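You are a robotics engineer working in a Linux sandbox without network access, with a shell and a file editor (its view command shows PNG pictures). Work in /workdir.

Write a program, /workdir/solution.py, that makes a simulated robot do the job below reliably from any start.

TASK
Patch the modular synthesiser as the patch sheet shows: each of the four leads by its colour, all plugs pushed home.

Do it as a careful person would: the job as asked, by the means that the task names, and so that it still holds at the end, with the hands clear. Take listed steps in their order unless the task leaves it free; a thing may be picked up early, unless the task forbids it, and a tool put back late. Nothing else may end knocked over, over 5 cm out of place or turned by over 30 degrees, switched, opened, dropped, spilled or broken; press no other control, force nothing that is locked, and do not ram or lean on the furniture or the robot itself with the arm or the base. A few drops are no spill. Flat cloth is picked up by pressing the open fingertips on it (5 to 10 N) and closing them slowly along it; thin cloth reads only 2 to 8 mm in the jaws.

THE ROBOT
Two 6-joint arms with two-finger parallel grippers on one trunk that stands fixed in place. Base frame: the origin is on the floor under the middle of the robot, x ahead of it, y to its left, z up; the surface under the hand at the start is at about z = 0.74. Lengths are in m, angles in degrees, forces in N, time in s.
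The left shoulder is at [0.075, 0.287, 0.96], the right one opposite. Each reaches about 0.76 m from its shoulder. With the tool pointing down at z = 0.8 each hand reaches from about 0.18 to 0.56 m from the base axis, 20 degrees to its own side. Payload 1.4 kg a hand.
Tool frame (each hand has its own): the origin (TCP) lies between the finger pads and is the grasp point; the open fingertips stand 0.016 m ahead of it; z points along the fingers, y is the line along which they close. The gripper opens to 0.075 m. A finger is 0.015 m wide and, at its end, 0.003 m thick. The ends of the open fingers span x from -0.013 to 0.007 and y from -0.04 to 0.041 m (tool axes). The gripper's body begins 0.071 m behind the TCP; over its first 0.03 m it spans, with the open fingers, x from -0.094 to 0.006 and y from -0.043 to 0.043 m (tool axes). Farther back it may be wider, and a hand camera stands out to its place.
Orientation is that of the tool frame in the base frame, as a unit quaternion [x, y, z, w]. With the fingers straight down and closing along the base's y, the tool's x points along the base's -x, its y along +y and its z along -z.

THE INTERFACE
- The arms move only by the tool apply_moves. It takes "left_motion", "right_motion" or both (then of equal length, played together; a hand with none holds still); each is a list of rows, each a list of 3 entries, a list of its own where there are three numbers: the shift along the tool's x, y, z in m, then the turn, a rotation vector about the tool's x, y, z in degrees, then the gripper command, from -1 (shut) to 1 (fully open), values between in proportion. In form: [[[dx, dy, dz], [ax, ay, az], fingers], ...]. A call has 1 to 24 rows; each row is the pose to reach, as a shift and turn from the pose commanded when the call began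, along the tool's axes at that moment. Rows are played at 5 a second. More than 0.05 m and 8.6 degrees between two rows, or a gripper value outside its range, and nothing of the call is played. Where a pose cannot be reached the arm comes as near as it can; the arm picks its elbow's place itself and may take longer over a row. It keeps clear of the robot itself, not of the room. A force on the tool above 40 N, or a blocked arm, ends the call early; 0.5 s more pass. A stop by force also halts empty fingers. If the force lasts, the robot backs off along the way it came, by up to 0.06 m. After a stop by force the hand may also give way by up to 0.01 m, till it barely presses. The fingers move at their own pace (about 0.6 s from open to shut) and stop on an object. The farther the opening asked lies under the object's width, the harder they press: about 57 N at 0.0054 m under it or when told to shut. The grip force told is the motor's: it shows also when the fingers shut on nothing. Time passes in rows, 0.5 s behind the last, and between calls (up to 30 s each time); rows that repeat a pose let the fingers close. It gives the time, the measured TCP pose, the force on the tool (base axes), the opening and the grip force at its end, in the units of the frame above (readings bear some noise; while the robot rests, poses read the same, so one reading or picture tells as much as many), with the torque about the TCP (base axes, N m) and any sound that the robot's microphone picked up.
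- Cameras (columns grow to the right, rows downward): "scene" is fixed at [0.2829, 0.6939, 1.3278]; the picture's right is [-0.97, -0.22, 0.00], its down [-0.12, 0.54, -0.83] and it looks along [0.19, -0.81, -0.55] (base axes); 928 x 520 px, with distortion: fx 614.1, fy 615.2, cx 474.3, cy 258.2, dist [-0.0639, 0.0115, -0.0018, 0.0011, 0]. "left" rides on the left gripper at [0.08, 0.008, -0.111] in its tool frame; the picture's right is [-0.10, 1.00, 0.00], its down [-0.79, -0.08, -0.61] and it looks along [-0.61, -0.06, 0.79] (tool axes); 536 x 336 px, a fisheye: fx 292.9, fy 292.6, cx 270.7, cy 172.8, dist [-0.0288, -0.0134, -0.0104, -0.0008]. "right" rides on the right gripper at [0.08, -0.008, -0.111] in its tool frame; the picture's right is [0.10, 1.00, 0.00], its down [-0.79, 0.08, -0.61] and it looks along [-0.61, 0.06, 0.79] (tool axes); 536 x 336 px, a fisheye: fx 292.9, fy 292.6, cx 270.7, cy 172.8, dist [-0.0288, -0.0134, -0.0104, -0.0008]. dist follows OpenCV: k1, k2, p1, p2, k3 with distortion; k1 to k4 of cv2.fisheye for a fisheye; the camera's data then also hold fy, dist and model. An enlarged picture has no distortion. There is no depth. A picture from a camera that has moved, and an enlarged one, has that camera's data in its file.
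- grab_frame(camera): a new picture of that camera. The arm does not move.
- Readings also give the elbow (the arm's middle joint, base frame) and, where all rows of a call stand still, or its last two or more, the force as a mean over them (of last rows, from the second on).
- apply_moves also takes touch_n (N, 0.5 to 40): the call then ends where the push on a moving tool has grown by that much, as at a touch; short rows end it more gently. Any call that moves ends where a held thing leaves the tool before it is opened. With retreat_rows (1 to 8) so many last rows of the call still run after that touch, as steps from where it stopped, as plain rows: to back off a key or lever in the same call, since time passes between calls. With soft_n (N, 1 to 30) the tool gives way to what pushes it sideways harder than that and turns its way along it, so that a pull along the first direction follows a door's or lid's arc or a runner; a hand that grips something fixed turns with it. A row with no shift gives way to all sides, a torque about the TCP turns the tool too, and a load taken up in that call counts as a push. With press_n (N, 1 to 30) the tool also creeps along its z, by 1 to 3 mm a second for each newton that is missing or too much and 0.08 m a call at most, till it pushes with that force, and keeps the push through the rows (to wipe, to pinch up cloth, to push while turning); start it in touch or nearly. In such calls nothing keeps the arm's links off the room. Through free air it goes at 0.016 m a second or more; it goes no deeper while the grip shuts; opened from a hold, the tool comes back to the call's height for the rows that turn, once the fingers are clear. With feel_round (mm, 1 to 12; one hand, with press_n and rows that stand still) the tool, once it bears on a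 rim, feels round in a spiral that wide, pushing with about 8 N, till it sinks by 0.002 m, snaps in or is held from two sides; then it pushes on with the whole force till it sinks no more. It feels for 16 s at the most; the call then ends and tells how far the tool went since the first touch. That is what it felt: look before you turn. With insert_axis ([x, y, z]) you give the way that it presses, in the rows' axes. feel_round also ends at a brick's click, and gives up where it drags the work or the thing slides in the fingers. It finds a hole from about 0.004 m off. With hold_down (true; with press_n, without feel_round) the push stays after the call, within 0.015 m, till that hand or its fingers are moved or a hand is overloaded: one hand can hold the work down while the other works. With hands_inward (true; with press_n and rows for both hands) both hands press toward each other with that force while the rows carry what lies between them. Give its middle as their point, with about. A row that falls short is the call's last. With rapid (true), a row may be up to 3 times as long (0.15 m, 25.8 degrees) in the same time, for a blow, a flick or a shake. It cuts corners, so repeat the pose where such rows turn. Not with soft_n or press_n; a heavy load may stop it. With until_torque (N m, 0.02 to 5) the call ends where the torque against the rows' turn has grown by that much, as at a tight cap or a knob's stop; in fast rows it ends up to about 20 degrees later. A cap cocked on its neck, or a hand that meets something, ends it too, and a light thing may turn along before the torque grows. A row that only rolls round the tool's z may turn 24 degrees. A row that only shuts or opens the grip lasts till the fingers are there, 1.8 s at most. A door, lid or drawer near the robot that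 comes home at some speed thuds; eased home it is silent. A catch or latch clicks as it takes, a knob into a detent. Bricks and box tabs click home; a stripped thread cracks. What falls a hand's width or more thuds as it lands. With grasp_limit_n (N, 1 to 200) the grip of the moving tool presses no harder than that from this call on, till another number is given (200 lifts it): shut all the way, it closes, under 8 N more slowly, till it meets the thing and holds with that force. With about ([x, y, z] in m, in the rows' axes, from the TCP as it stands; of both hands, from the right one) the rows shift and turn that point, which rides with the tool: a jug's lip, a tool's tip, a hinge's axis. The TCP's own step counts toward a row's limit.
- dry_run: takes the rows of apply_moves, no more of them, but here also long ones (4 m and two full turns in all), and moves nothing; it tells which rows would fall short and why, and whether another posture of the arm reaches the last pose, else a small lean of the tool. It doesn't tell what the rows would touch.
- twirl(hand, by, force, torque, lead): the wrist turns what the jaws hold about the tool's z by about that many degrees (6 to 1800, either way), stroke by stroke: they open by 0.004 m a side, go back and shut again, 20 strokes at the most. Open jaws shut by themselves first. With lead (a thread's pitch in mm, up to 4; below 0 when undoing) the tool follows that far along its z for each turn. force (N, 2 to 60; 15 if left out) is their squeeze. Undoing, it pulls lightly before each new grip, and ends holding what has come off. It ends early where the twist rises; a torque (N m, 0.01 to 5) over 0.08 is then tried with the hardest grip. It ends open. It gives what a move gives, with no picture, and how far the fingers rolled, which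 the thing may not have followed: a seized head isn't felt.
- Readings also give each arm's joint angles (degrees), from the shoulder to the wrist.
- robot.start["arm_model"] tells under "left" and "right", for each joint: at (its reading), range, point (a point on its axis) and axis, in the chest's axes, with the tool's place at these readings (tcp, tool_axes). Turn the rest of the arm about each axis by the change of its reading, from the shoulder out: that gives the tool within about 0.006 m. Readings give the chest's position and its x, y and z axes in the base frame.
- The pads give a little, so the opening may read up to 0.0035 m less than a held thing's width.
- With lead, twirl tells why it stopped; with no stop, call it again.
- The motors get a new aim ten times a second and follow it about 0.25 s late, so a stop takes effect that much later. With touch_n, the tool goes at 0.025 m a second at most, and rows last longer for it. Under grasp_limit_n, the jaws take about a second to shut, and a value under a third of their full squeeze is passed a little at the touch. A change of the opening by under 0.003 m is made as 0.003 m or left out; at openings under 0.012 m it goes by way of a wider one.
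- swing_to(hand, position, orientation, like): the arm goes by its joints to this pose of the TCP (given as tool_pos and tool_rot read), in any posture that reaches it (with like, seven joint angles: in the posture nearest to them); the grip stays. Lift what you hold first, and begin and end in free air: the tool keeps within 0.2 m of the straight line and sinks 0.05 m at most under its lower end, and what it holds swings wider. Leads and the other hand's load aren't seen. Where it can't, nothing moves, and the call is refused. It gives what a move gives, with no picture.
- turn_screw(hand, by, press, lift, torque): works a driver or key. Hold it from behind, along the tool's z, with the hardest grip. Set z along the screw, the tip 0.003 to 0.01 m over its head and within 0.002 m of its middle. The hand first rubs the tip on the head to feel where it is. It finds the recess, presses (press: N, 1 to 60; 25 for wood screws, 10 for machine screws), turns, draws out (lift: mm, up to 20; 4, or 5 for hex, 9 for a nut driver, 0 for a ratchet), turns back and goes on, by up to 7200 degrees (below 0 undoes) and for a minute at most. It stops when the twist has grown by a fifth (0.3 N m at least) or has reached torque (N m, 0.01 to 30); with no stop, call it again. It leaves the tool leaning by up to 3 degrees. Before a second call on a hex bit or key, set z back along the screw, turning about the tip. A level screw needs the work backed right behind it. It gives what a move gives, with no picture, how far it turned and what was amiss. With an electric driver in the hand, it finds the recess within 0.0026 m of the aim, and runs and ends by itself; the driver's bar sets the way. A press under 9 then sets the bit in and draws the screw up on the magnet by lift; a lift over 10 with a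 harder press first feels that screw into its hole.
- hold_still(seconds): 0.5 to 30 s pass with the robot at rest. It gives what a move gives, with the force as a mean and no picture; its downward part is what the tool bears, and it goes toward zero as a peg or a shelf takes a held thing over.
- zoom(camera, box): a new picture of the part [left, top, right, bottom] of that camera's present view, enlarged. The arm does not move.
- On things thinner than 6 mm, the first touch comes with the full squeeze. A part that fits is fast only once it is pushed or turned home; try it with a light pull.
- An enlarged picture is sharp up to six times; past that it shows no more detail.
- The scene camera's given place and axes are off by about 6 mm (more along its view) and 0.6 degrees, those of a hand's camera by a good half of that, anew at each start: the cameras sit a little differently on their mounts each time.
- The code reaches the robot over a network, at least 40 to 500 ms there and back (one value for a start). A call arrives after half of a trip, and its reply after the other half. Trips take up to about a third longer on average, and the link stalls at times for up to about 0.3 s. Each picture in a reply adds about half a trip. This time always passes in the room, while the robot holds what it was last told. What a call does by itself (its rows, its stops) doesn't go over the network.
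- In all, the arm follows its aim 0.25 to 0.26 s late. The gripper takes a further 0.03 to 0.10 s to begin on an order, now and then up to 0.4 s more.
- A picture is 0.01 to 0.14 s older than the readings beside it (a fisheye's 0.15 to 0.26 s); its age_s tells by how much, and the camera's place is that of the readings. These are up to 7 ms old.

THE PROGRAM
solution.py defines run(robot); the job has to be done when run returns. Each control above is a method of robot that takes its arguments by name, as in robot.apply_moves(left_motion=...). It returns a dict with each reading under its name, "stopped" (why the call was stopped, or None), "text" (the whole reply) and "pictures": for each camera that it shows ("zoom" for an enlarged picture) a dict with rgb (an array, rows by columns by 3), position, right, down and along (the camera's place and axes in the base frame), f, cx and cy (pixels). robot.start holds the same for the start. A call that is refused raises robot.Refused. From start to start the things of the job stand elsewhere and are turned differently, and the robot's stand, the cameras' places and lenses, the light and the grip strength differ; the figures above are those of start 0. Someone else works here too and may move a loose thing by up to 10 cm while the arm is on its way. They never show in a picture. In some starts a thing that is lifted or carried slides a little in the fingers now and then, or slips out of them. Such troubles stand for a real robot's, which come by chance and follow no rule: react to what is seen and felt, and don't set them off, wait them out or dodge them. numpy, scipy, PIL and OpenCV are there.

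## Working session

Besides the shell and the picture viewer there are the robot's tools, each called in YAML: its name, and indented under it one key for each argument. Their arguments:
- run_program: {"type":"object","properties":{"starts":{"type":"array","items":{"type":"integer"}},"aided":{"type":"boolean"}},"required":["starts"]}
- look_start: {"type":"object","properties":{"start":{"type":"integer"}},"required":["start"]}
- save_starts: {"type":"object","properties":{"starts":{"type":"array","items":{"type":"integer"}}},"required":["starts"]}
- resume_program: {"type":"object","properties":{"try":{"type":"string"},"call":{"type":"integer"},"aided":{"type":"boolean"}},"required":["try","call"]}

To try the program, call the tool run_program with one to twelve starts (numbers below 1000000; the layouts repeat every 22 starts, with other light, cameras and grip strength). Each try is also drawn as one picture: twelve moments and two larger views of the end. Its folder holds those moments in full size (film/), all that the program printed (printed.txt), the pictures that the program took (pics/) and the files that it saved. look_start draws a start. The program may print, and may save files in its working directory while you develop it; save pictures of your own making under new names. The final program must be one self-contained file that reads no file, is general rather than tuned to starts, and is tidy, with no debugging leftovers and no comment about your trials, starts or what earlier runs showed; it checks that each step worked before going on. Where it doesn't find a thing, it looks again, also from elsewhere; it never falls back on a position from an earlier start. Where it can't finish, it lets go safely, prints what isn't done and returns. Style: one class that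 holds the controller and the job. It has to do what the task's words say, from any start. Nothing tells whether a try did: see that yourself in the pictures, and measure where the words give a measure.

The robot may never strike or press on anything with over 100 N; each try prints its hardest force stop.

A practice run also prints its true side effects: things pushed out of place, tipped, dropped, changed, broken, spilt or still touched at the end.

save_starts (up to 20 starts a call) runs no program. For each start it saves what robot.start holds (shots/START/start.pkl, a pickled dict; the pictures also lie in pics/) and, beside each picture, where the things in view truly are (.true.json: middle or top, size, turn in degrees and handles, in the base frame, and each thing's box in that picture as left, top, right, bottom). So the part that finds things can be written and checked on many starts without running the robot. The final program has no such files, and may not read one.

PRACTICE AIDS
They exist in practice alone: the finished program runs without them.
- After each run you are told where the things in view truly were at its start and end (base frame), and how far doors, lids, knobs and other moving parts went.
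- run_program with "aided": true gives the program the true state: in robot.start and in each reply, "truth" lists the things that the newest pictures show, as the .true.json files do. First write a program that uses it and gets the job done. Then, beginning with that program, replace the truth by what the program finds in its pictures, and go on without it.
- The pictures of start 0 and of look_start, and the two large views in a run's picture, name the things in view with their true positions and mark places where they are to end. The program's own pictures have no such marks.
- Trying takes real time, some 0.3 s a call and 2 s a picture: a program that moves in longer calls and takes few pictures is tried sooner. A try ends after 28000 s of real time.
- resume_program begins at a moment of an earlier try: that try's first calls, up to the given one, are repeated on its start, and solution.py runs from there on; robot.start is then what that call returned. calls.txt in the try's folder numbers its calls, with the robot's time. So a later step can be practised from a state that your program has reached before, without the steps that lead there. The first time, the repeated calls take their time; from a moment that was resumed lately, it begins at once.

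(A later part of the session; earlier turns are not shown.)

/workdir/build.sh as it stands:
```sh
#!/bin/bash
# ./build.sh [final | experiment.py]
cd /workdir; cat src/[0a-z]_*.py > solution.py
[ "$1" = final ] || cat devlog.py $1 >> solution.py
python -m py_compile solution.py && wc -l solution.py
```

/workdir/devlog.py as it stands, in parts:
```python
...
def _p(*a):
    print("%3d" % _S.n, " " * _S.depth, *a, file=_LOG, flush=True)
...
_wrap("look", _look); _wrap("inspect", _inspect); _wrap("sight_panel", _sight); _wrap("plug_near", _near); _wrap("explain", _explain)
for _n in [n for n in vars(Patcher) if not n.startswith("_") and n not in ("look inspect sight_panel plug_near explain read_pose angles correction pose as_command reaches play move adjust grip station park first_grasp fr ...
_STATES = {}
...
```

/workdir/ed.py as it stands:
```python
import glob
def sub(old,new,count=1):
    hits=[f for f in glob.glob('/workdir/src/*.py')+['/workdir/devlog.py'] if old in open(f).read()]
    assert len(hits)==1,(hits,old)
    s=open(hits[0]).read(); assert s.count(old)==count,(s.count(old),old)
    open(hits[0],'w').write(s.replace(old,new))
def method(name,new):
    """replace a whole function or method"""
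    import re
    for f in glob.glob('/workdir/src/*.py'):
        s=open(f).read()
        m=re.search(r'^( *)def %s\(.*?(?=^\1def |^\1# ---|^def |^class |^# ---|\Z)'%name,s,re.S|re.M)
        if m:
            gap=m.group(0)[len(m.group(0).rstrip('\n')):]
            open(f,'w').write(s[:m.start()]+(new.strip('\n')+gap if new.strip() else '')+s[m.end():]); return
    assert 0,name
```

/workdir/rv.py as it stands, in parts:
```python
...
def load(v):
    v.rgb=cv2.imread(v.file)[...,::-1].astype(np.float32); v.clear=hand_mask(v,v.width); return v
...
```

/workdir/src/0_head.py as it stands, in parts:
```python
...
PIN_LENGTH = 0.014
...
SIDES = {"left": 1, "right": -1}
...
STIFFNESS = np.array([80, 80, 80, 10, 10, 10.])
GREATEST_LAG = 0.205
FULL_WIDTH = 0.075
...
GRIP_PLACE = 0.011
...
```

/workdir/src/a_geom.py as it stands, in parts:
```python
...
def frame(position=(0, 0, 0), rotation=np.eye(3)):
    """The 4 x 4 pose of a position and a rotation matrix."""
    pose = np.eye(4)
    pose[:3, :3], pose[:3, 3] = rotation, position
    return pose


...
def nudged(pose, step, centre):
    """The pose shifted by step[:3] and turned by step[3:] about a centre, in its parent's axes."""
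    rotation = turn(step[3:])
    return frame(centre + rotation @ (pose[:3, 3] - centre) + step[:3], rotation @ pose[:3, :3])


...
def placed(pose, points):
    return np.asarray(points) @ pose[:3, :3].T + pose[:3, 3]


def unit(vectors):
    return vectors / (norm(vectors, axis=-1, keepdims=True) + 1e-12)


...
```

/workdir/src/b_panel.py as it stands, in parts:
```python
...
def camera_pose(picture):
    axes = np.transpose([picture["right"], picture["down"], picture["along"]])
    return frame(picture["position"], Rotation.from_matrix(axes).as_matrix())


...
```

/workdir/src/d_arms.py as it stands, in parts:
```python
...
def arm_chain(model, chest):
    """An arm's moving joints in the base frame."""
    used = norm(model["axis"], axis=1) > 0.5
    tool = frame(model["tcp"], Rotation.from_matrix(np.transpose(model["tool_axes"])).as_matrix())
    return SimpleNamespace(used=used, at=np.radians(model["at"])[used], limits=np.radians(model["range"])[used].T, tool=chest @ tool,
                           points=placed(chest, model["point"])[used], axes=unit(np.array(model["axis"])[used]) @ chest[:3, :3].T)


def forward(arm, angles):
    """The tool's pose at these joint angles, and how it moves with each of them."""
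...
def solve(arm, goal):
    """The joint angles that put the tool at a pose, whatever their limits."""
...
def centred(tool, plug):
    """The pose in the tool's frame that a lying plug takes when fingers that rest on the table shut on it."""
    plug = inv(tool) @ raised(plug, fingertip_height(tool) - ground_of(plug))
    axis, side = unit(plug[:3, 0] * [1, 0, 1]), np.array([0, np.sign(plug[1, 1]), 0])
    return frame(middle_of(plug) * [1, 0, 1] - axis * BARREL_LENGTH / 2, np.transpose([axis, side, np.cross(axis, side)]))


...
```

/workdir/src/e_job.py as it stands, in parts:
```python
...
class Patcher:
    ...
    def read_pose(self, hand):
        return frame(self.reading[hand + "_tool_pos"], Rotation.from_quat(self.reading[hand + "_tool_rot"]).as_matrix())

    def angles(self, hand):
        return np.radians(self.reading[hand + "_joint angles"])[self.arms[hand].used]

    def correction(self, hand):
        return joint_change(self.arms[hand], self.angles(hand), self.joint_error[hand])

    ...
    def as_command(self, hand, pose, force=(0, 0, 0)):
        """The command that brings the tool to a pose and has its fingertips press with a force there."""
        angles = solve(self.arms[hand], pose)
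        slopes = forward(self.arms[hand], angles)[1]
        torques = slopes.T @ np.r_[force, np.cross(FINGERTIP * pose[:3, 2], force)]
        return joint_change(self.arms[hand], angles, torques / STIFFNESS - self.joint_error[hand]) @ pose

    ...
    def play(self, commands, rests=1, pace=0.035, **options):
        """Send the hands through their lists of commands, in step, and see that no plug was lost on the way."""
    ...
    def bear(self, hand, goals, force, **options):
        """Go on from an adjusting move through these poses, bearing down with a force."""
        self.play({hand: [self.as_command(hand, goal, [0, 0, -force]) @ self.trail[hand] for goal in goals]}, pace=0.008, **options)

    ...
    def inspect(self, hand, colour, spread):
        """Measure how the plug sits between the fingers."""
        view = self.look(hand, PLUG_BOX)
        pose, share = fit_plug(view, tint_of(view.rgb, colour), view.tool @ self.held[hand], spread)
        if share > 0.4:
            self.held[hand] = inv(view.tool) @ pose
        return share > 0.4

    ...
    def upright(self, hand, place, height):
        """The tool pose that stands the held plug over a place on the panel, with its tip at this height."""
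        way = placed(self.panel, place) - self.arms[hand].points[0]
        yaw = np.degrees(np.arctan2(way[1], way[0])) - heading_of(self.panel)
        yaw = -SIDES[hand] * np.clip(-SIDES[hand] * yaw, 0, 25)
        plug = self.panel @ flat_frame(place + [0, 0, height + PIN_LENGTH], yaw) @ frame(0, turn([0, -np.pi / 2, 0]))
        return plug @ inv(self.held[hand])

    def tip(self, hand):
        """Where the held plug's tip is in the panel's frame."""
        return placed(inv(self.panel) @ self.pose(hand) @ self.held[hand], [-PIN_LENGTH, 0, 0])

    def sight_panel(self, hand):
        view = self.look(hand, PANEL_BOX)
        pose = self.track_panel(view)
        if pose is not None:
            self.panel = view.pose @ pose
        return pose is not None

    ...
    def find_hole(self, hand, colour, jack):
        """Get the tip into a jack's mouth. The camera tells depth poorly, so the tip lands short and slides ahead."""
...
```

```bash
cd /workdir && sed -n 1,420p src/e_job.py
```

```text
# ---------------------------------------------------------------- the job

class Patcher:
    """Patches the synthesiser. Each hand takes one end of a lead off the table, and they plug in by turns.

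    Poses are true poses in the base frame; only commands and readings are in the arms' own, slightly wrong terms.
    A step that fails raises RuntimeError.
    """

    def __init__(self, robot):
        self.robot = robot
        self.reading = start = robot.start
        chest = frame(start["chest position"], Rotation.from_matrix(np.transpose(start["chest axes"])).as_matrix())
        self.arms = {hand: arm_chain(start["arm_model"][hand], chest) for hand in SIDES}
        self.command = {hand: self.read_pose(hand) for hand in SIDES}
        self.opening = {hand: FULL_WIDTH for hand in SIDES}
        self.joint_error = {hand: np.zeros(6) for hand in SIDES}
        self.told_mount = {hand: inv(camera_pose(start["pictures"][hand])) @ self.read_pose(hand) for hand in SIDES}
        self.mount = dict(self.told_mount)
        self.trail = {}
        self.held = {}
        self.panel = None
        self.patch = {}

    # ------------------------------------------------------------ moving

    def read_pose(self, hand):
        return frame(self.reading[hand + "_tool_pos"], Rotation.from_quat(self.reading[hand + "_tool_rot"]).as_matrix())

    def angles(self, hand):
        return np.radians(self.reading[hand + "_joint angles"])[self.arms[hand].used]

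    def correction(self, hand):
        return joint_change(self.arms[hand], self.angles(hand), self.joint_error[hand])

    def pose(self, hand):
        return self.correction(hand) @ self.read_pose(hand)

    def as_command(self, hand, pose, force=(0, 0, 0)):
        """The command that brings the tool to a pose and has its fingertips press with a force there."""
        angles = solve(self.arms[hand], pose)
        slopes = forward(self.arms[hand], angles)[1]
        torques = slopes.T @ np.r_[force, np.cross(FINGERTIP * pose[:3, 2], force)]
        return joint_change(self.arms[hand], angles, torques / STIFFNESS - self.joint_error[hand]) @ pose

    def reaches(self, hand, pose):
        """Whether the hand can take this pose, clear of the synthesiser and of the robot's bench."""
        arm = self.arms[hand]
        angles = solve(arm, pose)
        if norm(forward(arm, angles)[0] - pose) > 1e-3 or not within_limits(arm, angles - self.joint_error[hand]):
            return False
        points = hand_points(arm, angles)
        on_bench = (points[:, 0] < BENCH_EDGE + 0.01) & (points[:, 2] < BENCH_TOP + 0.01)
        x, y, z = placed(inv(self.panel), points).T
        on_synth = (np.abs(y) < 0.174) & (np.abs(x) < 0.079) & (z < np.where(x < 0, 0.009, 0.024))
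        return not (on_bench.any() or on_synth.any())

    def rows(self, hand, commands):
        grip = 2 * self.opening[hand] / FULL_WIDTH - 1
        return [[step[:3, 3].tolist(), np.degrees(turn_vector(step[:3, :3])).tolist(), grip]
                for step in inv(self.command[hand]) @ np.array(commands)]

    def allows(self, paths):
        """Whether the robot lets its hands take these poses together, clear of each other and of its body."""
        motions = {hand + "_motion": self.rows(hand, [eased(self.arms[hand], self.as_command(hand, pose)) for pose in path])
                   for hand, path in paths.items()}
        return "fall short" not in self.robot.dry_run(**motions)["text"]

    def play(self, commands, rests=1, pace=0.035, **options):
        """Send the hands through their lists of commands, in step, and see that no plug was lost on the way."""
        ways = {hand: [self.command[hand]] for hand in commands}
        for goals in zip(*commands.values()):
            count = max(rows_between(way[-1], goal, pace) for way, goal in zip(ways.values(), goals))
            for way, goal in zip(ways.values(), goals):
                way += way_between(way[-1], goal, count)
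        ways = {hand: [eased(self.arms[hand], row) for row in way[1:] + way[-1:] * rests] for hand, way in ways.items()}
        while any(ways.values()):
            motions = {hand + "_motion": self.rows(hand, way[:24]) for hand, way in ways.items()}
            self.reading = self.robot.apply_moves(**motions, **options)
            cut_short = self.reading["stopped"] or "out of reach" in self.reading["text"]
            for hand, way in ways.items():
                self.command[hand] = self.read_pose(hand) if cut_short else way[:24][-1]
                del way[:len(way) if cut_short else 24]
        for hand in list(self.held):
            if self.reading[hand + "_width"] < 0.006:
                del self.held[hand]
                raise RuntimeError(f"the plug slipped out of the {hand} hand")

    def move(self, paths, pace=0.035):
        """Lead the hands through their lists of poses, and see that they arrive."""
        for limit in (0.008, 0.02):
            self.play({hand: [self.as_command(hand, pose) for pose in path] for hand, path in paths.items()}, pace=pace)
            paths = {hand: path[-1:] for hand, path in paths.items() if norm(self.pose(hand)[:3, 3] - path[-1][:3, 3]) > limit}
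            if not paths:
                return
            self.command.update({hand: self.read_pose(hand) for hand in paths})
        raise RuntimeError(f"the {min(paths)} hand did not get where it was sent")

    def adjust(self, hand, goal):
        """Make a short move from where the hand has got to in free air, which also takes out what it trails."""
        self.trail[hand] = inv(self.read_pose(hand)) @ self.command[hand]
        self.bear(hand, [goal], 0)

    def bear(self, hand, goals, force, **options):
        """Go on from an adjusting move through these poses, bearing down with a force."""
        self.play({hand: [self.as_command(hand, goal, [0, 0, -force]) @ self.trail[hand] for goal in goals]}, pace=0.008, **options)

    def grip(self, hand, opening):
        self.opening[hand] = opening
        self.play({hand: [self.command[hand]]})
        return self.reading[hand + "_width"]

    def station(self, hand, x, y, z, yaw, pitch):
        """A pose given for the left hand, or its mirror image for the right."""
        return tool_pose([x, SIDES[hand] * y, z], SIDES[hand] * yaw, pitch)

    def park(self, hand, *away_from):
        """Take a free hand up and out to its side, clear of where the other one is and is to work."""
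        if hand not in self.held:
            self.opening[hand] = FULL_WIDTH
            inner = max(SIDES[hand] * y for y in (self.pose(OTHER[hand])[1, 3], *away_from))
            self.move({hand: [self.station(hand, 0.31, np.clip(inner + 0.27, 0.24, 0.5), 0.97, 0, -3)]})

    def free_hands(self):
        return [hand for hand in SIDES if hand not in self.held]

    # ------------------------------------------------------------ looking

    def look(self, hand, box):
        picture = self.robot.zoom(camera=hand, box=box)["pictures"]["zoom"]
        read = camera_pose(picture) @ self.told_mount[hand]
        view = SimpleNamespace(rgb=picture["rgb"].astype(np.float32), f=picture["f"], centre=np.array([picture["cx"], picture["cy"]]),
                               pose=self.correction(hand) @ read @ inv(self.mount[hand]), tool=self.mount[hand], read=read)
        view.clear = hand_mask(view, self.reading[hand + "_width"])
        return view

    def track_panel(self, view):
        """The panel's pose in a view's camera frame, sought about where it was; None if it isn't there."""
        guess = inv(view.pose) @ self.panel
        pose, rings, _ = fit_panel(view, guess, True, (12, 8, 5, 3, 2))
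        if rings >= 3:
            return pose
        return match_panel(view, scattered(guess, [0.004, 0.02, 0.03], 1500, np.random.default_rng(0)), True)

    def find_panel(self):
        """Search the table for the synthesiser with the free hands."""
        guesses = np.array([flat_frame([x, y, PANEL_Z], heading) for x, y, heading in
                            grid(np.arange(0.4, 0.68, 0.012), np.arange(-0.3, 0.31, 0.012), np.arange(-24, 25, 8))])
        for station in ((0.39, 0.12, 1.0, -10, 25), (0.4, 0.18, 0.98, -5, 35), (0.34, 0.1, 1.03, -20, 20)):
            self.move({hand: [self.station(hand, *station)] for hand in self.free_hands()})
            for hand in self.free_hands():
                view = self.look(hand, WIDE_BOX)
                pose = match_panel(view, inv(view.pose) @ guesses, True)
                if pose is not None:
                    self.panel = levelled(view.pose @ pose)
                    return
        raise RuntimeError("the synthesiser is not to be seen")

    def calibrate_cameras(self):
        """Find where each hand's camera sits, from the fingertips that it sees."""
        wanting = list(SIDES)
        for station in ((0.3, 0.16, 0.97, 0, -10), (0.3, 0.1, 0.92, 0, -10), (0.33, 0.2, 0.92, 10, -15), (0.38, 0.2, 1.03, 0, 60)):
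            self.move({hand: [self.station(hand, *station)] for hand in SIDES})
            for hand in list(wanting):
                mount = fit_fingers(self.look(hand, FINGER_BOX), self.reading[hand + "_width"])
                if mount is not None:
                    self.mount[hand] = mount
                    wanting.remove(hand)
            if not wanting:
                return
        raise RuntimeError("a camera does not show its fingertips")

    def calibrate_arms(self):
        """Find how far each joint stands from its reading, by looking at the panel from several postures."""
        for _ in range(3):
            self.find_panel()
            sightings = []
            for station in ((-0.2, 0.1, 0.17, -10, 8), (-0.1, 0.09, 0.12, -15, 25), (-0.075, 0.085, 0.07, -20, 52), (-0.15, 0.1, 0.17, -5, 42)):
                self.move({hand: [self.panel @ self.station(hand, *station)] for hand in SIDES})
                for hand in SIDES:
                    view = self.look(hand, WIDE_BOX)
                    pose = self.track_panel(view)
                    if pose is not None:
                        sightings.append((hand, self.angles(hand), view.read, pose))
            if all(sum(sighting[0] == hand for sighting in sightings) >= 3 for hand in SIDES) and self.explain(sightings):
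                return
        raise RuntimeError("the views of the panel do not agree")

    def explain(self, sightings):
        """Take the joint errors, camera tilts and panel pose that explain the sightings, if any do."""
        spread = np.r_[np.tile([0.035] * 6 + [0.008] * 3, 2), 0.03, 0.03, 0.1]

        def unpack(values):
            *arms, (x, y, heading) = np.split(values * spread, [9, 18])
            tips = {hand: placed(mount, [0, 0, FINGERTIP]) for hand, mount in self.mount.items()}
            return ({hand: arm[:6] for hand, arm in zip(SIDES, arms)},
                    {hand: nudged(self.mount[hand], np.r_[0, 0, 0, arm[6:]], tips[hand]) for hand, arm in zip(SIDES, arms)},
                    nudged(self.panel, [x, y, 0, 0, 0, heading], self.panel[:3, 3]))

        def misses(values):
            errors, mounts, panel = unpack(values)
            seen = [joint_change(self.arms[hand], angles, errors[hand]) @ read @ inv(mounts[hand]) @ pose
                    for hand, angles, read, pose in sightings]
            return np.r_[np.ravel([offset(pose, panel, panel[:3, 3]) / np.repeat([0.0007, 0.004], 3) for pose in seen]), values]

        fit = least_squares(misses, np.zeros(len(spread)), loss="soft_l1", f_scale=2)
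        if np.abs(fit.fun).mean() > 2:
            return False
        self.joint_error, self.mount, self.panel = unpack(fit.x)
        return True

    def read_patch(self):
        """Read off the sheet which two jacks each lead joins."""
        tilt = frame(0, turn([0, -np.radians(60), 0]))
        guesses = np.array([flat_frame(self.panel[:3, 3] + [x, y, z], heading) @ tilt for x, y, z, heading in
                            grid([0.07, 0.11, 0.15, 0.19], np.arange(-0.2, 0.21, 0.012), np.arange(0.06, 0.21, 0.012), [-15, 0, 15])])
        for station in ((-0.14, 0.09, 0.23, -10, 58), (-0.15, 0.14, 0.2, -15, 66), (-0.17, 0.09, 0.25, 0, 52)):
            self.move({hand: [self.panel @ self.station(hand, *station)] for hand in SIDES})
            for hand in SIDES:
                view = self.look(hand, WIDE_BOX)
                drawing = match_panel(view, inv(view.pose) @ guesses, False, 2.0)
                patch = drawing is not None and read_sheet(view, drawing)
                if patch:
                    self.patch = {colour: dict(zip(SIDES, sorted((JACKS[name] for name in names), key=lambda jack: -jack[1])))
                                  for colour, names in patch.items()}
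                    return
        raise RuntimeError("the patch sheet could not be read")

    def survey(self, colour, count):
        """Look over the table with the free hands till so many loose plugs of a colour show. Gives them and the clutter map."""
        views, plugs = [], []
        known = [self.pose(hand) @ plug for hand, plug in self.held.items()]
        least = max([0.19 - SIDES[hand] * self.pose(hand)[1, 3] for hand in self.held], default=0)
        for x, y, *rest in ((0.33, 0.12, 1.0, 0, -2), (0.38, 0.2, 0.97, 0, 8), (0.33, 0.3, 0.98, 0, -2), (0.38, 0.09, 0.96, -10, 12),
                            (0.43, 0.28, 0.97, 0, 25), (0.29, 0.1, 0.93, 0, -12)):
            self.move({hand: [self.station(hand, x, max(y, least), *rest)] for hand in self.free_hands()})
            for hand in self.free_hands():
                views.append(self.look(hand, WIDE_BOX))
                for plug in lying_plugs(views[-1], colour):
                    if all(norm(middle_of(plug) - middle_of(other)) > 0.012 for other in plugs + known):
                        plugs.append(plug)
            if len(plugs) >= count:
                return plugs, clutter_map(views, colour)
        raise RuntimeError(f"a {colour} plug is not to be seen on the table")

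    def plug_near(self, hand, colour, plug, box):
        """A fresh look at a plug that lies under the hand; None if it is gone."""
        plugs = lying_plugs(self.look(hand, box), colour)
        nearest = min(plugs, key=lambda other: norm(middle_of(other) - middle_of(plug)), default=None)
        return nearest if plugs and norm(middle_of(nearest) - middle_of(plug)) < 0.04 else None

    def inspect(self, hand, colour, spread):
        """Measure how the plug sits between the fingers."""
        view = self.look(hand, PLUG_BOX)
        pose, share = fit_plug(view, tint_of(view.rgb, colour), view.tool @ self.held[hand], spread)
        if share > 0.4:
            self.held[hand] = inv(view.tool) @ pose
        return share > 0.4

    # ------------------------------------------------------------ taking a lead off the table

    def first_grasp(self, hand, grasps):
        """The first of these grasps that the hand can go down on; None if there is none."""
        for grasp in grasps:
            if self.reaches(hand, grasp) and self.reaches(hand, raised(grasp, 0.03)) \
                    and self.allows({hand: [raised(grasp, 0.07), raised(grasp, 0.035), shifted(grasp, [0, -SIDES[hand] * 0.003, 0])]}):
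                return grasp
        return None

    def plugging_grasp(self, hand, plug):
        """The tilted grasp from which a lying plug can be stood in a jack."""
        return self.first_grasp(hand, [pinch_pose(plug, heading_of(plug), PICK_PITCH, GRIP_PLACE)])

    def carrying_grasp(self, hand, plug):
        """An upright grasp of a lying plug. Where room is short, the fingers may swing the plug round as they shut."""
        return self.first_grasp(hand, (pinch_pose(plug, heading_of(plug) + flip + SIDES[hand] * twist, pitch, BARREL_LENGTH / 2)
                                       for flip, twist, pitch in grid([0, 180], [0, 15, 30], [0, -12, 12, -24, 24, 36])))

    def pick(self, hand, colour, plug, grasp_of):
        """Go down on a lying plug and grip it. False, with the hand raised, if it isn't there or doesn't come right."""
        self.opening[hand] = 0.06
        grasp = grasp_of(hand, plug)
        if grasp is None:
            return False
        over = tool_pose([*grasp[:2, 3], grasp[2, 3] + 0.07], *tool_angles(grasp))
        self.move({hand: [shifted(over, [0, SIDES[hand] * 0.02, 0.04]), raised(grasp, 0.04)]})
        for height, box in ((0.014, PANEL_BOX), (-0.003, PLUG_BOX)):
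            plug = self.plug_near(hand, colour, plug, box)
            grasp = None if plug is None else grasp_of(hand, plug)
            if grasp is None:
                self.move({hand: [raised(self.pose(hand), 0.03)]})
                return False
            self.opening[hand] = PICK_WIDTH + 0.02 * abs(plug[:3, 0] @ grasp[:3, 1])
            self.adjust(hand, raised(grasp, height))
        return self.shut_on(hand, colour, plug)

    def shut_on(self, hand, colour, plug):
        """Grip the plug that lies between the fingers. False, with the hand raised, if it doesn't come right."""
        if 0.008 < self.grip(hand, 0) < 0.0115:
            self.held[hand] = centred(self.pose(hand), plug)
            if self.inspect(hand, colour, [0.003, 0.0004, 0.0003, 1e-4, 0.006, 0.01]):
                return True
            del self.held[hand]
        self.leave_plug(hand)
        return False

    def leave_plug(self, hand):
        self.grip(hand, PICK_WIDTH)
        self.move({hand: [raised(self.pose(hand), 0.05)]})

    def free_spot(self, hand, clutter):
        """The best place to lay a plug for this hand's tilted grasp."""
        places = grid(np.arange(0.23, 0.4, 0.01), np.arange(0, 0.21, 0.01), [0, 15, 30])
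        spots = [flat_frame([x, SIDES[hand] * y, TABLE_Z + BARREL_RADIUS], SIDES[hand] * heading) for x, y, heading in places]
        costs = [0.5 * clutter_about(clutter, spot) for spot in spots] + (((places - [0.26, 0.08, 15]) / [0.04, 0.07, 20]) ** 2).sum(1)
        for index in np.argsort(costs):
            spot = spots[index]
            if all(self.reaches(hand, raised(pinch_pose(spot, heading_of(spot), PICK_PITCH, along), height))
                   for along, height in ((0, 0), (0.018, 0), (0.018, 0.03))):
                return spot
        raise RuntimeError("there is no room to lay a plug")

    def set_down(self, hand, spot):
        """Carry the held plug to a spot, turned as near to the spot's heading as the wrist allows, and rest it there."""
        here = self.pose(hand)
        plug = here @ self.held[hand]
        yaw, pitch, _ = tool_angles(here)
        pitch += np.degrees(np.arcsin(plug[2, 0])) * np.sign(self.held[hand][0, 0])
        swing = (heading_of(spot) - heading_of(plug) + 180) % 360 - 180
        for share, ahead, easing in grid([1, 0.75, 0.5, 0.25, 0], [0, 0.02, 0.05], [0, 0.35, 0.7]):
            tool = tool_pose(0, (yaw + share * swing + 180) % 360 - 180, pitch * (1 - easing))
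            tool = shifted(tool, middle_of(spot) + [ahead, 0, 0] - middle_of(tool @ self.held[hand]))
            tool = raised(tool, TABLE_Z - min(ground_of(tool @ self.held[hand]), fingertip_height(tool)))
            if self.reaches(hand, tool) and self.reaches(hand, raised(tool, 0.04)):
                break
        else:
            tool = here
        path = [raised(here, 0.035), raised(tool, 0.035), raised(tool, 0.01), raised(tool, -0.003)]
        if here[0, 3] > tool[0, 3] + 0.07:
            path.insert(1, tool_pose([tool[0, 3] + 0.04, here[1, 3], tool[2, 3] + 0.035], yaw, tool_angles(tool)[1]))
        if OTHER[hand] in self.held:
            self.make_way(OTHER[hand], path + [here, pinch_pose(spot, heading_of(spot), PICK_PITCH, GRIP_PLACE)])
        self.park(OTHER[hand], spot[1, 3])
        self.move({hand: path}, 0.025)
        tool = self.pose(hand)
        plug = tool @ self.held.pop(hand)
        return flat_frame([*plug[:2, 3], min(ground_of(plug), fingertip_height(tool)) + BARREL_RADIUS], heading_of(plug))

    def regrip(self, hand, colour, plug):
        """Tilt the hand about a plug that it has set down. The fingers stay close, as the cable would swing it round."""
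        grasp = self.plugging_grasp(hand, plug)
        if grasp is None:
            self.leave_plug(hand)
            return False
        self.grip(hand, CAGE_WIDTH)
        self.move({hand: [raised(grasp, 0.002)]})
        self.adjust(hand, raised(grasp, -0.003))
        return self.shut_on(hand, colour, plug)

    def take_plug(self, hand, colour, sight=None):
        """Get the lead's end on this hand's side into the hand, held for plugging."""
        for _ in range(8):
            plugs, clutter = sight or self.survey(colour, len(self.free_hands()))
            sight = None
            plug = max(plugs, key=lambda other: SIDES[hand] * other[1, 3])
            carrier = hand if self.held or SIDES[hand] * plug[1, 3] > -0.17 else OTHER[hand]
            self.park(OTHER[carrier], plug[1, 3])
            if carrier == hand and clutter_about(clutter, plug) < 3 and self.plugging_grasp(hand, plug) is not None:
                if self.pick(hand, colour, plug, self.plugging_grasp):
                    return
            elif self.pick(carrier, colour, plug, self.carrying_grasp):
                forwards = self.held[carrier][0, 0] < 0
                plug = self.set_down(carrier, self.free_spot(hand, clutter))
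                if carrier != hand or not forwards:
                    self.leave_plug(carrier)
                    sight = [plug], clutter
                elif self.regrip(hand, colour, plug):
                    return
        raise RuntimeError(f"the {hand} hand got no hold of a {colour} plug")

    def make_way(self, hand, poses):
        """Hold a plug out of the way of the other hand's poses, but within the lead's reach of them."""
        inner = max(SIDES[hand] * pose[1, 3] for pose in poses)
        for apart in np.arange(0.15, 0.23, 0.02):
            goal = self.waiting(hand, inner + apart)
            if self.allows({hand: [shifted(goal, [0, -SIDES[hand] * 0.015, 0])] * len(poses), OTHER[hand]: poses}):
                break
        if not -0.04 < SIDES[hand] * (goal[1, 3] - self.pose(hand)[1, 3]) < 0.005:
            self.carry_low(hand, goal)

    def carry_low(self, hand, goal):
        here = self.pose(hand)
        self.move({hand: [raised(here, goal[2, 3] + 0.02 - here[2, 3]), raised(goal, 0.02), goal]}, 0.025)

    def waiting(self, hand, y):
        """A pose that holds the plug about level, just over the table, so that its cable does not lift the other plug."""
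        level = -np.degrees(np.arctan2(-self.held[hand][2, 0], -self.held[hand][0, 0]))
        for easing, x in grid([0, 5, 10, 20], [0.28, 0.26, 0.3]):
            pose = self.station(hand, x, y, TABLE_Z + 0.03, 10, level + easing)
            if self.reaches(hand, pose):
                break
        return pose

    def take_lead(self, colour):
        """Get one end of a lead into each hand. The hand farther from it goes first and draws it toward the middle."""
        sight = self.survey(colour, 2)
        first = "right" if sum(plug[1, 3] for plug in sight[0]) > 0 else "left"
        self.take_plug(first, colour, sight)
        self.carry_low(first, self.waiting(first, 0.11))
        self.take_plug(OTHER[first], colour)

    # ------------------------------------------------------------ plugging in

    def upright(self, hand, place, height):
        """The tool pose that stands the held plug over a place on the panel, with its tip at this height."""
        way = placed(self.panel, place) - self.arms[hand].points[0]
        yaw = np.degrees(np.arctan2(way[1], way[0])) - heading_of(self.panel)
        yaw = -SIDES[hand] * np.clip(-SIDES[hand] * yaw, 0, 25)
```

```bash
cd /workdir && sed -n 421,900p src/e_job.py
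```

```text
        plug = self.panel @ flat_frame(place + [0, 0, height + PIN_LENGTH], yaw) @ frame(0, turn([0, -np.pi / 2, 0]))
        return plug @ inv(self.held[hand])

    def tip(self, hand):
        """Where the held plug's tip is in the panel's frame."""
        return placed(inv(self.panel) @ self.pose(hand) @ self.held[hand], [-PIN_LENGTH, 0, 0])

    def sight_panel(self, hand):
        view = self.look(hand, PANEL_BOX)
        pose = self.track_panel(view)
        if pose is not None:
            self.panel = view.pose @ pose
        return pose is not None

    def bring_lead(self, first, jack):
        """Carry the lead up to the synthesiser, with the first plug before its jack and the other beside it."""
        goals = {first: self.upright(first, jack - [0.04, 0, 0], 0.03),
                 OTHER[first]: self.upright(OTHER[first], np.array([-0.09, jack[1] - SIDES[first] * 0.14, 0]), 0.035)}
        middle = np.mean([pose[1, 3] for hand in SIDES for pose in (self.pose(hand), goals[hand])])
        self.move({hand: [raised(self.pose(hand), 0.83 - self.pose(hand)[2, 3]),
                          tool_pose([0.37, middle + side * 0.08, 0.88], 0, 10), goals[hand]] for hand, side in SIDES.items()}, 0.025)

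    def aim(self, hand, colour, place):
        """Bring the held plug's tip just over a place on the panel. Gives the way that the hand faces there."""
        self.move({hand: [self.upright(hand, place, 0.014)]}, 0.015)
        self.inspect(hand, colour, [0.003, 0.0003, 0.0003, 1e-4, 0.006, 0.006])
        self.sight_panel(hand)
        ahead = unit((inv(self.panel) @ self.pose(hand))[:3, 2] * [1, 1, 0])
        for _ in range(5):
            self.adjust(hand, self.upright(hand, place - 0.004 * ahead, 0.003))
            self.sight_panel(hand)
            miss = self.tip(hand) - place
            if abs(np.cross(miss, ahead)[2]) < 0.0008 and -0.006 < miss @ ahead < -0.002:
                break
        return ahead

    def find_hole(self, hand, colour, jack):
        """Get the tip into a jack's mouth. The camera tells depth poorly, so the tip lands short and slides ahead."""
        ahead = self.aim(hand, colour, jack)
        start = self.tip(hand) * [1, 1, 0]
        for stretch in np.arange(0, 0.012, 0.001).reshape(-1, 4):
            self.bear(hand, [self.upright(hand, start + way * ahead, 0) for way in stretch], 2.5)
            self.sight_panel(hand)
            if self.tip(hand)[2] < -0.0009:
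                return True
        return False

    def ease_in(self, hand):
        """Sink the pin from the jack's mouth to its catch. If it sits askew, rock it in a loose grip till it rights itself."""
        mouth = self.tip(hand) * [1, 1, 0]
        sunk = self.upright(hand, mouth, -0.009)
        self.bear(hand, [sunk], 3)
        for swing in np.radians([5, 10, 15, 20]):
            if self.tip(hand)[2] < -0.0075:
                break
            rocked = [nudged(sunk, np.r_[0, 0, 0, share * swing * sunk[:3, 1]], placed(self.panel, mouth))
                      for share in (0, 0, 0.5, 1, 0.5, 0, -0.5, -1, -0.5, 0, 0.25, 0)]
            self.bear(hand, rocked, 3, grasp_limit_n=6)
        self.bear(hand, [sunk] * 3, 1, grasp_limit_n=200)
        return self.tip(hand)[2] < -0.006

    def enter(self, hand, colour, jack):
        """Steer the held plug's pin into a jack."""
        if not self.sight_panel(hand):
            raise RuntimeError("the panel is not where it was")
        for _ in range(4):
            if self.find_hole(hand, colour, jack) and self.ease_in(hand):
                return
        raise RuntimeError(f"a {colour} plug does not find its jack")

    def push_home(self, hand):
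        """Push the entered plug down, harder and harder till it snaps in or the soft arm can do no more. Then ease off."""
        seated = raised(self.pose(hand), -0.005)
        way = np.r_[0.2 * unit(seated[:2, 2]), -1]
        pushes = [self.as_command(hand, seated, force * way) for force in np.arange(0, 32, 1.5)]
        pushes = [push for push in pushes if norm(push[:3, 3] - seated[:3, 3]) < GREATEST_LAG]
        count = 1
        while count < len(pushes) and "snap" not in self.reading["text"] and not self.reading["stopped"]:
            more = pushes[2:9:2] if count == 1 else pushes[count:count + 2]
            self.play({hand: more}, pace=0.025)
            count += 8 if count == 1 else 2
        snapped = "snap" in self.reading["text"]
        if not self.reading["stopped"]:
            self.play({hand: pushes[:count - 2][::-3] + pushes[:1]})
        self.play({hand: [self.read_pose(hand)]})
        return snapped

    def let_go(self, hand):
        """Open the fingers a little and draw them back off a plug that stands in the panel."""
        del self.held[hand]
        self.grip(hand, 0.018)
        self.move({hand: [self.pose(hand) @ frame([0, 0, -0.05])]}, 0.015)

    def gap_under(self, hand, colour, jack):
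        """How far the plug in a jack stands off the panel; None if none is seen there."""
        self.grip(hand, 0.05)
        self.sight_panel(hand)
        view = self.look(hand, [200, 20, 340, 160])
        guess = inv(view.pose) @ self.panel @ frame(jack + [0, 0, 0.002], turn([0, -np.pi / 2, 0]))
        pose, share = fit_plug(view, tint_of(view.rgb, colour), guess, [0.005, 0.0005, 0.0003, 1e-4, 0.01, 0.03])
        return (inv(self.panel) @ view.pose @ pose)[2, 3] if share > 0.5 else None

    def plug_in(self, colour):
        """Plug in both ends of the held lead, the one for the back row first."""
        jacks = self.patch[colour]
        first = max(SIDES, key=lambda hand: jacks[hand][0])
        self.bring_lead(first, jacks[first])
        for hand in (first, OTHER[first]):
            if hand != first:
                self.move({hand: [self.upright(hand, jacks[hand] - [0.04, 0, 0], 0.03)]}, 0.025)
            self.enter(hand, colour, jacks[hand])
            self.push_home(hand)
            self.let_go(hand)
            self.gap_under(hand, colour, jacks[hand])
            self.move({hand: [shifted(self.pose(hand), [-0.05, SIDES[hand] * 0.04, 0.04])]})
            self.park(hand, placed(self.panel, jacks[OTHER[hand]])[1])
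        self.panel = levelled(self.panel)

    def run(self):
        self.calibrate_cameras()
        self.calibrate_arms()
        self.read_patch()
        for colour in COLOURS:
            self.take_lead(colour)
            self.plug_in(colour)


def run(robot):
    Patcher(robot).run()
```

```bash
cd /workdir && cat x1.py && cat > /tmp/p.py <<'EOF'
from ed import *
sub("""        read = camera_pose(picture) @ self.told_mount[hand]
        view = SimpleNamespace(rgb=picture["rgb"].astype(np.float32), f=picture["f"], centre=np.array([picture["cx"], picture["cy"]]),
                               pose=self.correction(hand) @ read @ inv(self.mount[hand]), tool=self.mount[hand], read=read)
""","""        view = SimpleNamespace(rgb=picture["rgb"].astype(np.float32), f=picture["f"], centre=np.array([picture["cx"], picture["cy"]]),
                               pose=self.pose(hand) @ inv(self.mount[hand]), tool=self.mount[hand],
                               read=camera_pose(picture) @ self.told_mount[hand])
""")
sub("""        return self.shut_on(hand, colour, plug)

    def shut_on(self, hand, colour, plug):
        \"\"\"Grip the plug that lies between the fingers. False, with the hand raised, if it doesn't come right.\"\"\"
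        if 0.008 < self.grip(hand, 0) < 0.0115:
            self.held[hand] = centred(self.pose(hand), plug)
            if self.inspect(hand, colour, [0.003, 0.0004, 0.0003, 1e-4, 0.006, 0.01]):
""","""        return self.shut_on(hand, colour, plug, exactly=grasp_of == self.plugging_grasp)

    def shut_on(self, hand, colour, plug, exactly=True):
        \"\"\"Grip the plug that lies between the fingers. False, with the hand raised, if it doesn't come right.\"\"\"
        if 0.008 < self.grip(hand, 0) < 0.0115:
            self.held[hand] = centred(self.pose(hand), plug)
            if self.inspect(hand, colour, [0.003, 0.0004, 0.0003, 1e-4, 0.006, 0.01]) or not exactly:
""")
method("ease_in",'''
    def rocked(self, hand, mouth, depth, pitch, roll=0):
        """The tool pose that holds the plug so deep in a jack, leant about the jack's mouth by these angles."""
        pose = self.upright(hand, mouth, -depth)
        lean = np.radians(pitch) * pose[:3, 1] + np.radians(roll) * np.cross(pose[:3, 1], self.panel[:3, 2])
        return nudged(pose, np.r_[0, 0, 0, lean], placed(self.panel, mouth))

    def ease_in(self, hand):
        """Sink the pin from the jack's mouth to its catch, leaning it if it sits askew in the fingers."""
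        mouth = self.tip(hand) * [1, 1, 0]
        for pitch in (0, 4, -4, 8, -8, 12, -12):
            self.bear(hand, [self.rocked(hand, mouth, 0.005, pitch)] * 2, 4)
            self.sight_panel(hand)
            if self.tip(hand)[2] < -0.0035:
                grip = [-PIN_LENGTH - GRIP_PLACE, 0, 0]
                return True
        return False
''')
EOF
python - <<'EOF'
import pickle,glob,numpy as np
exec(open('/workdir/src/0_head.py').read()); 
for f in 'a_geom b_panel c_plugs d_arms'.split(): exec(open(f'/workdir/src/{f}.py').read())
np.set_printoptions(suppress=True,precision=2,linewidth=200)
st=pickle.load(open('shots/0/start.pkl','rb'))
chest=frame(st["chest position"], Rotation.from_matrix(np.transpose(st["chest axes"])).as_matrix())
arms={h:arm_chain(st["arm_model"][h],chest) for h in SIDES}
for d in sorted(glob.glob('runs/*')):
    try: L=pickle.load(open(d+'/lag.pkl','rb'))
    except: continue
    for i,l in enumerate(L):
        if l['stopped'] and 'block' in l['stopped']:
            a=arms[l['hand']]
            p=L[i-1]
            if p['hand']!=l['hand']: continue
            f=lambda q: forward(a,q)[0][:3,3]
            print(d[5:],l['n'],l['hand'],'prev lag',np.degrees(p['cmd']-p['read']),'%.3f'%norm(f(p['cmd'])-f(p['read'])),np.array(p['force']),'| next',[ '%.3f'%norm(f(q)-f(p['read'])) for q in l['path']][:3], np.degrees(l['path'][-1]-p['read']))
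EOF
```

```text
def experiment(robot):
    j = Patcher(robot); j.calibrate_cameras(); j.calibrate_arms(); j.read_patch(); j.take_lead("red"); j.plug_in("red")
014_start15 143 right prev lag [-0.27  9.95  5.63 19.34 -1.51  0.23] 0.209 [-5.  -3.4 26.1] | next ['0.226', '0.243'] [-0.31 11.7   6.66 23.12 -1.71  0.23]
014_start3 123 left prev lag [-0.05 10.61  5.9  20.58 -0.23 -0.32] 0.207 [-6.3  2.6 31.4] | next ['0.222', '0.236'] [-0.05 12.11  6.79 24.03 -0.23 -0.32]
014_start5 81 left prev lag [-0.1   9.74  5.67 20.47 -0.12 -0.14] 0.199 [-4.6  0.2 30.2] | next ['0.213', '0.227'] [-0.09 11.17  6.53 23.83 -0.11 -0.15]
014_start5 104 right prev lag [-0.95 10.51  4.12 17.26 -3.18 -0.23] 0.213 [-3.3 -1.  20.5] | next ['0.235', '0.257'] [-1.13 12.64  5.38 21.01 -3.92 -0.23]
016_start5 118 right prev lag [-0.26 10.65 -5.57 20.36 -1.08 -0.07] 0.153 [ 4.4  5.2 16.3] | next ['0.169', '0.185'] [-0.38 12.07 -4.72 22.95 -1.55 -0.08]
```

```bash
cd /workdir && cat > /tmp/p2.py <<'EOF'
exec(open('/tmp/p.py').read().split('method("ease_in"')[0])
method("ease_in",'''
    def leaning(self, hand, mouth, depth, pitch, roll=0):
        """The tool pose that holds the plug so deep in a jack, leant about the jack's mouth by these angles."""
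        pose = self.upright(hand, mouth, -depth)
        lean = np.radians(pitch) * pose[:3, 1] + np.radians(roll) * np.cross(pose[:3, 1], self.panel[:3, 2])
        return nudged(pose, np.r_[0, 0, 0, lean], placed(self.panel, mouth))

    def ease_in(self, hand):
        """Sink the pin from the jack's mouth to its catch. Gives the lean at which it went in, or None."""
        mouth = self.tip(hand) * [1, 1, 0]
        for pitch in (0, 4, -4, 8, -8, 12, -12):
            self.bear(hand, [self.leaning(hand, mouth, 0.005, pitch)] * 2, 4)
            self.sight_panel(hand)
            if self.tip(hand)[2] < -0.0035:
                return pitch
        return None
''')
method("enter",'''
    def enter(self, hand, colour, jack):
        """Steer the held plug's pin into a jack. Gives the lean at which it went in."""
        if not self.sight_panel(hand):
            raise RuntimeError("the panel is not where it was")
        for _ in range(4):
            pitch = self.ease_in(hand) if self.find_hole(hand, colour, jack) else None
            if pitch is not None:
                return pitch
        raise RuntimeError(f"a {colour} plug does not find its jack")
''')
method("push_home",'''
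    def pressing(self, hand, pose, force):
        """The command that presses the plug down with a force, or with as much of it as the soft arm can give."""
        arm = self.arms[hand]
        way = np.r_[0.2 * unit(pose[:2, 2]), -1]
        for part in np.arange(force, 0, -1.0):
            command = self.as_command(hand, pose, part * way)
            if norm(solve(arm, command) - self.angles(hand)) < GREATEST_TWIST and norm(command[:3, 3] - pose[:3, 3]) < GREATEST_LAG:
                return command
        return self.as_command(hand, pose)

    def push_home(self, hand, pitch):
        """Push the entered plug harder and harder till it snaps in, rocking it so that it cannot wedge. Then ease off."""
        mouth = self.tip(hand) * [1, 1, 0]
        stages = [(9, 0, 0), (14, 0, 0), (18, 0, 0)]
        stages += [(force, lean, roll) for force, swing, roll in ((18, 4, 0), (22, 7, 0), (26, 7, 1.5), (29, 7, -1.5))
                   for lean in swing * np.array([0, 0.5, 1, 0.5, 0, -0.5, -1, -0.5])]
        for force, lean, roll in stages:
            pose = self.leaning(hand, mouth, 0.011, pitch + lean, roll)
            self.play({hand: [self.pressing(hand, pose, force)]}, pace=0.02)
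            _p("   stage", force, lean, roll)
            snapped = "snap" in self.reading["text"]
            if snapped or self.reading["stopped"]:
                break
        if not self.reading["stopped"]:
            self.play({hand: [self.pressing(hand, pose, part) for part in np.linspace(force, 0, 5)[1:]]})
        self.play({hand: [self.read_pose(hand)]})
        return snapped
''')
sub("""            self.enter(hand, colour, jacks[hand])
            self.push_home(hand)
""","""            self.push_home(hand, self.enter(hand, colour, jacks[hand]))
""")
sub("GREATEST_LAG = 0.205","GREATEST_LAG = 0.195\nGREATEST_TWIST = 0.39")
sub("waiting bear\"","waiting bear pressing leaning\"")
EOF
python /tmp/p2.py 2>&1 || PYTHONPATH=. python /tmp/p2.py; ./build.sh
```

```text
1264 solution.py
```

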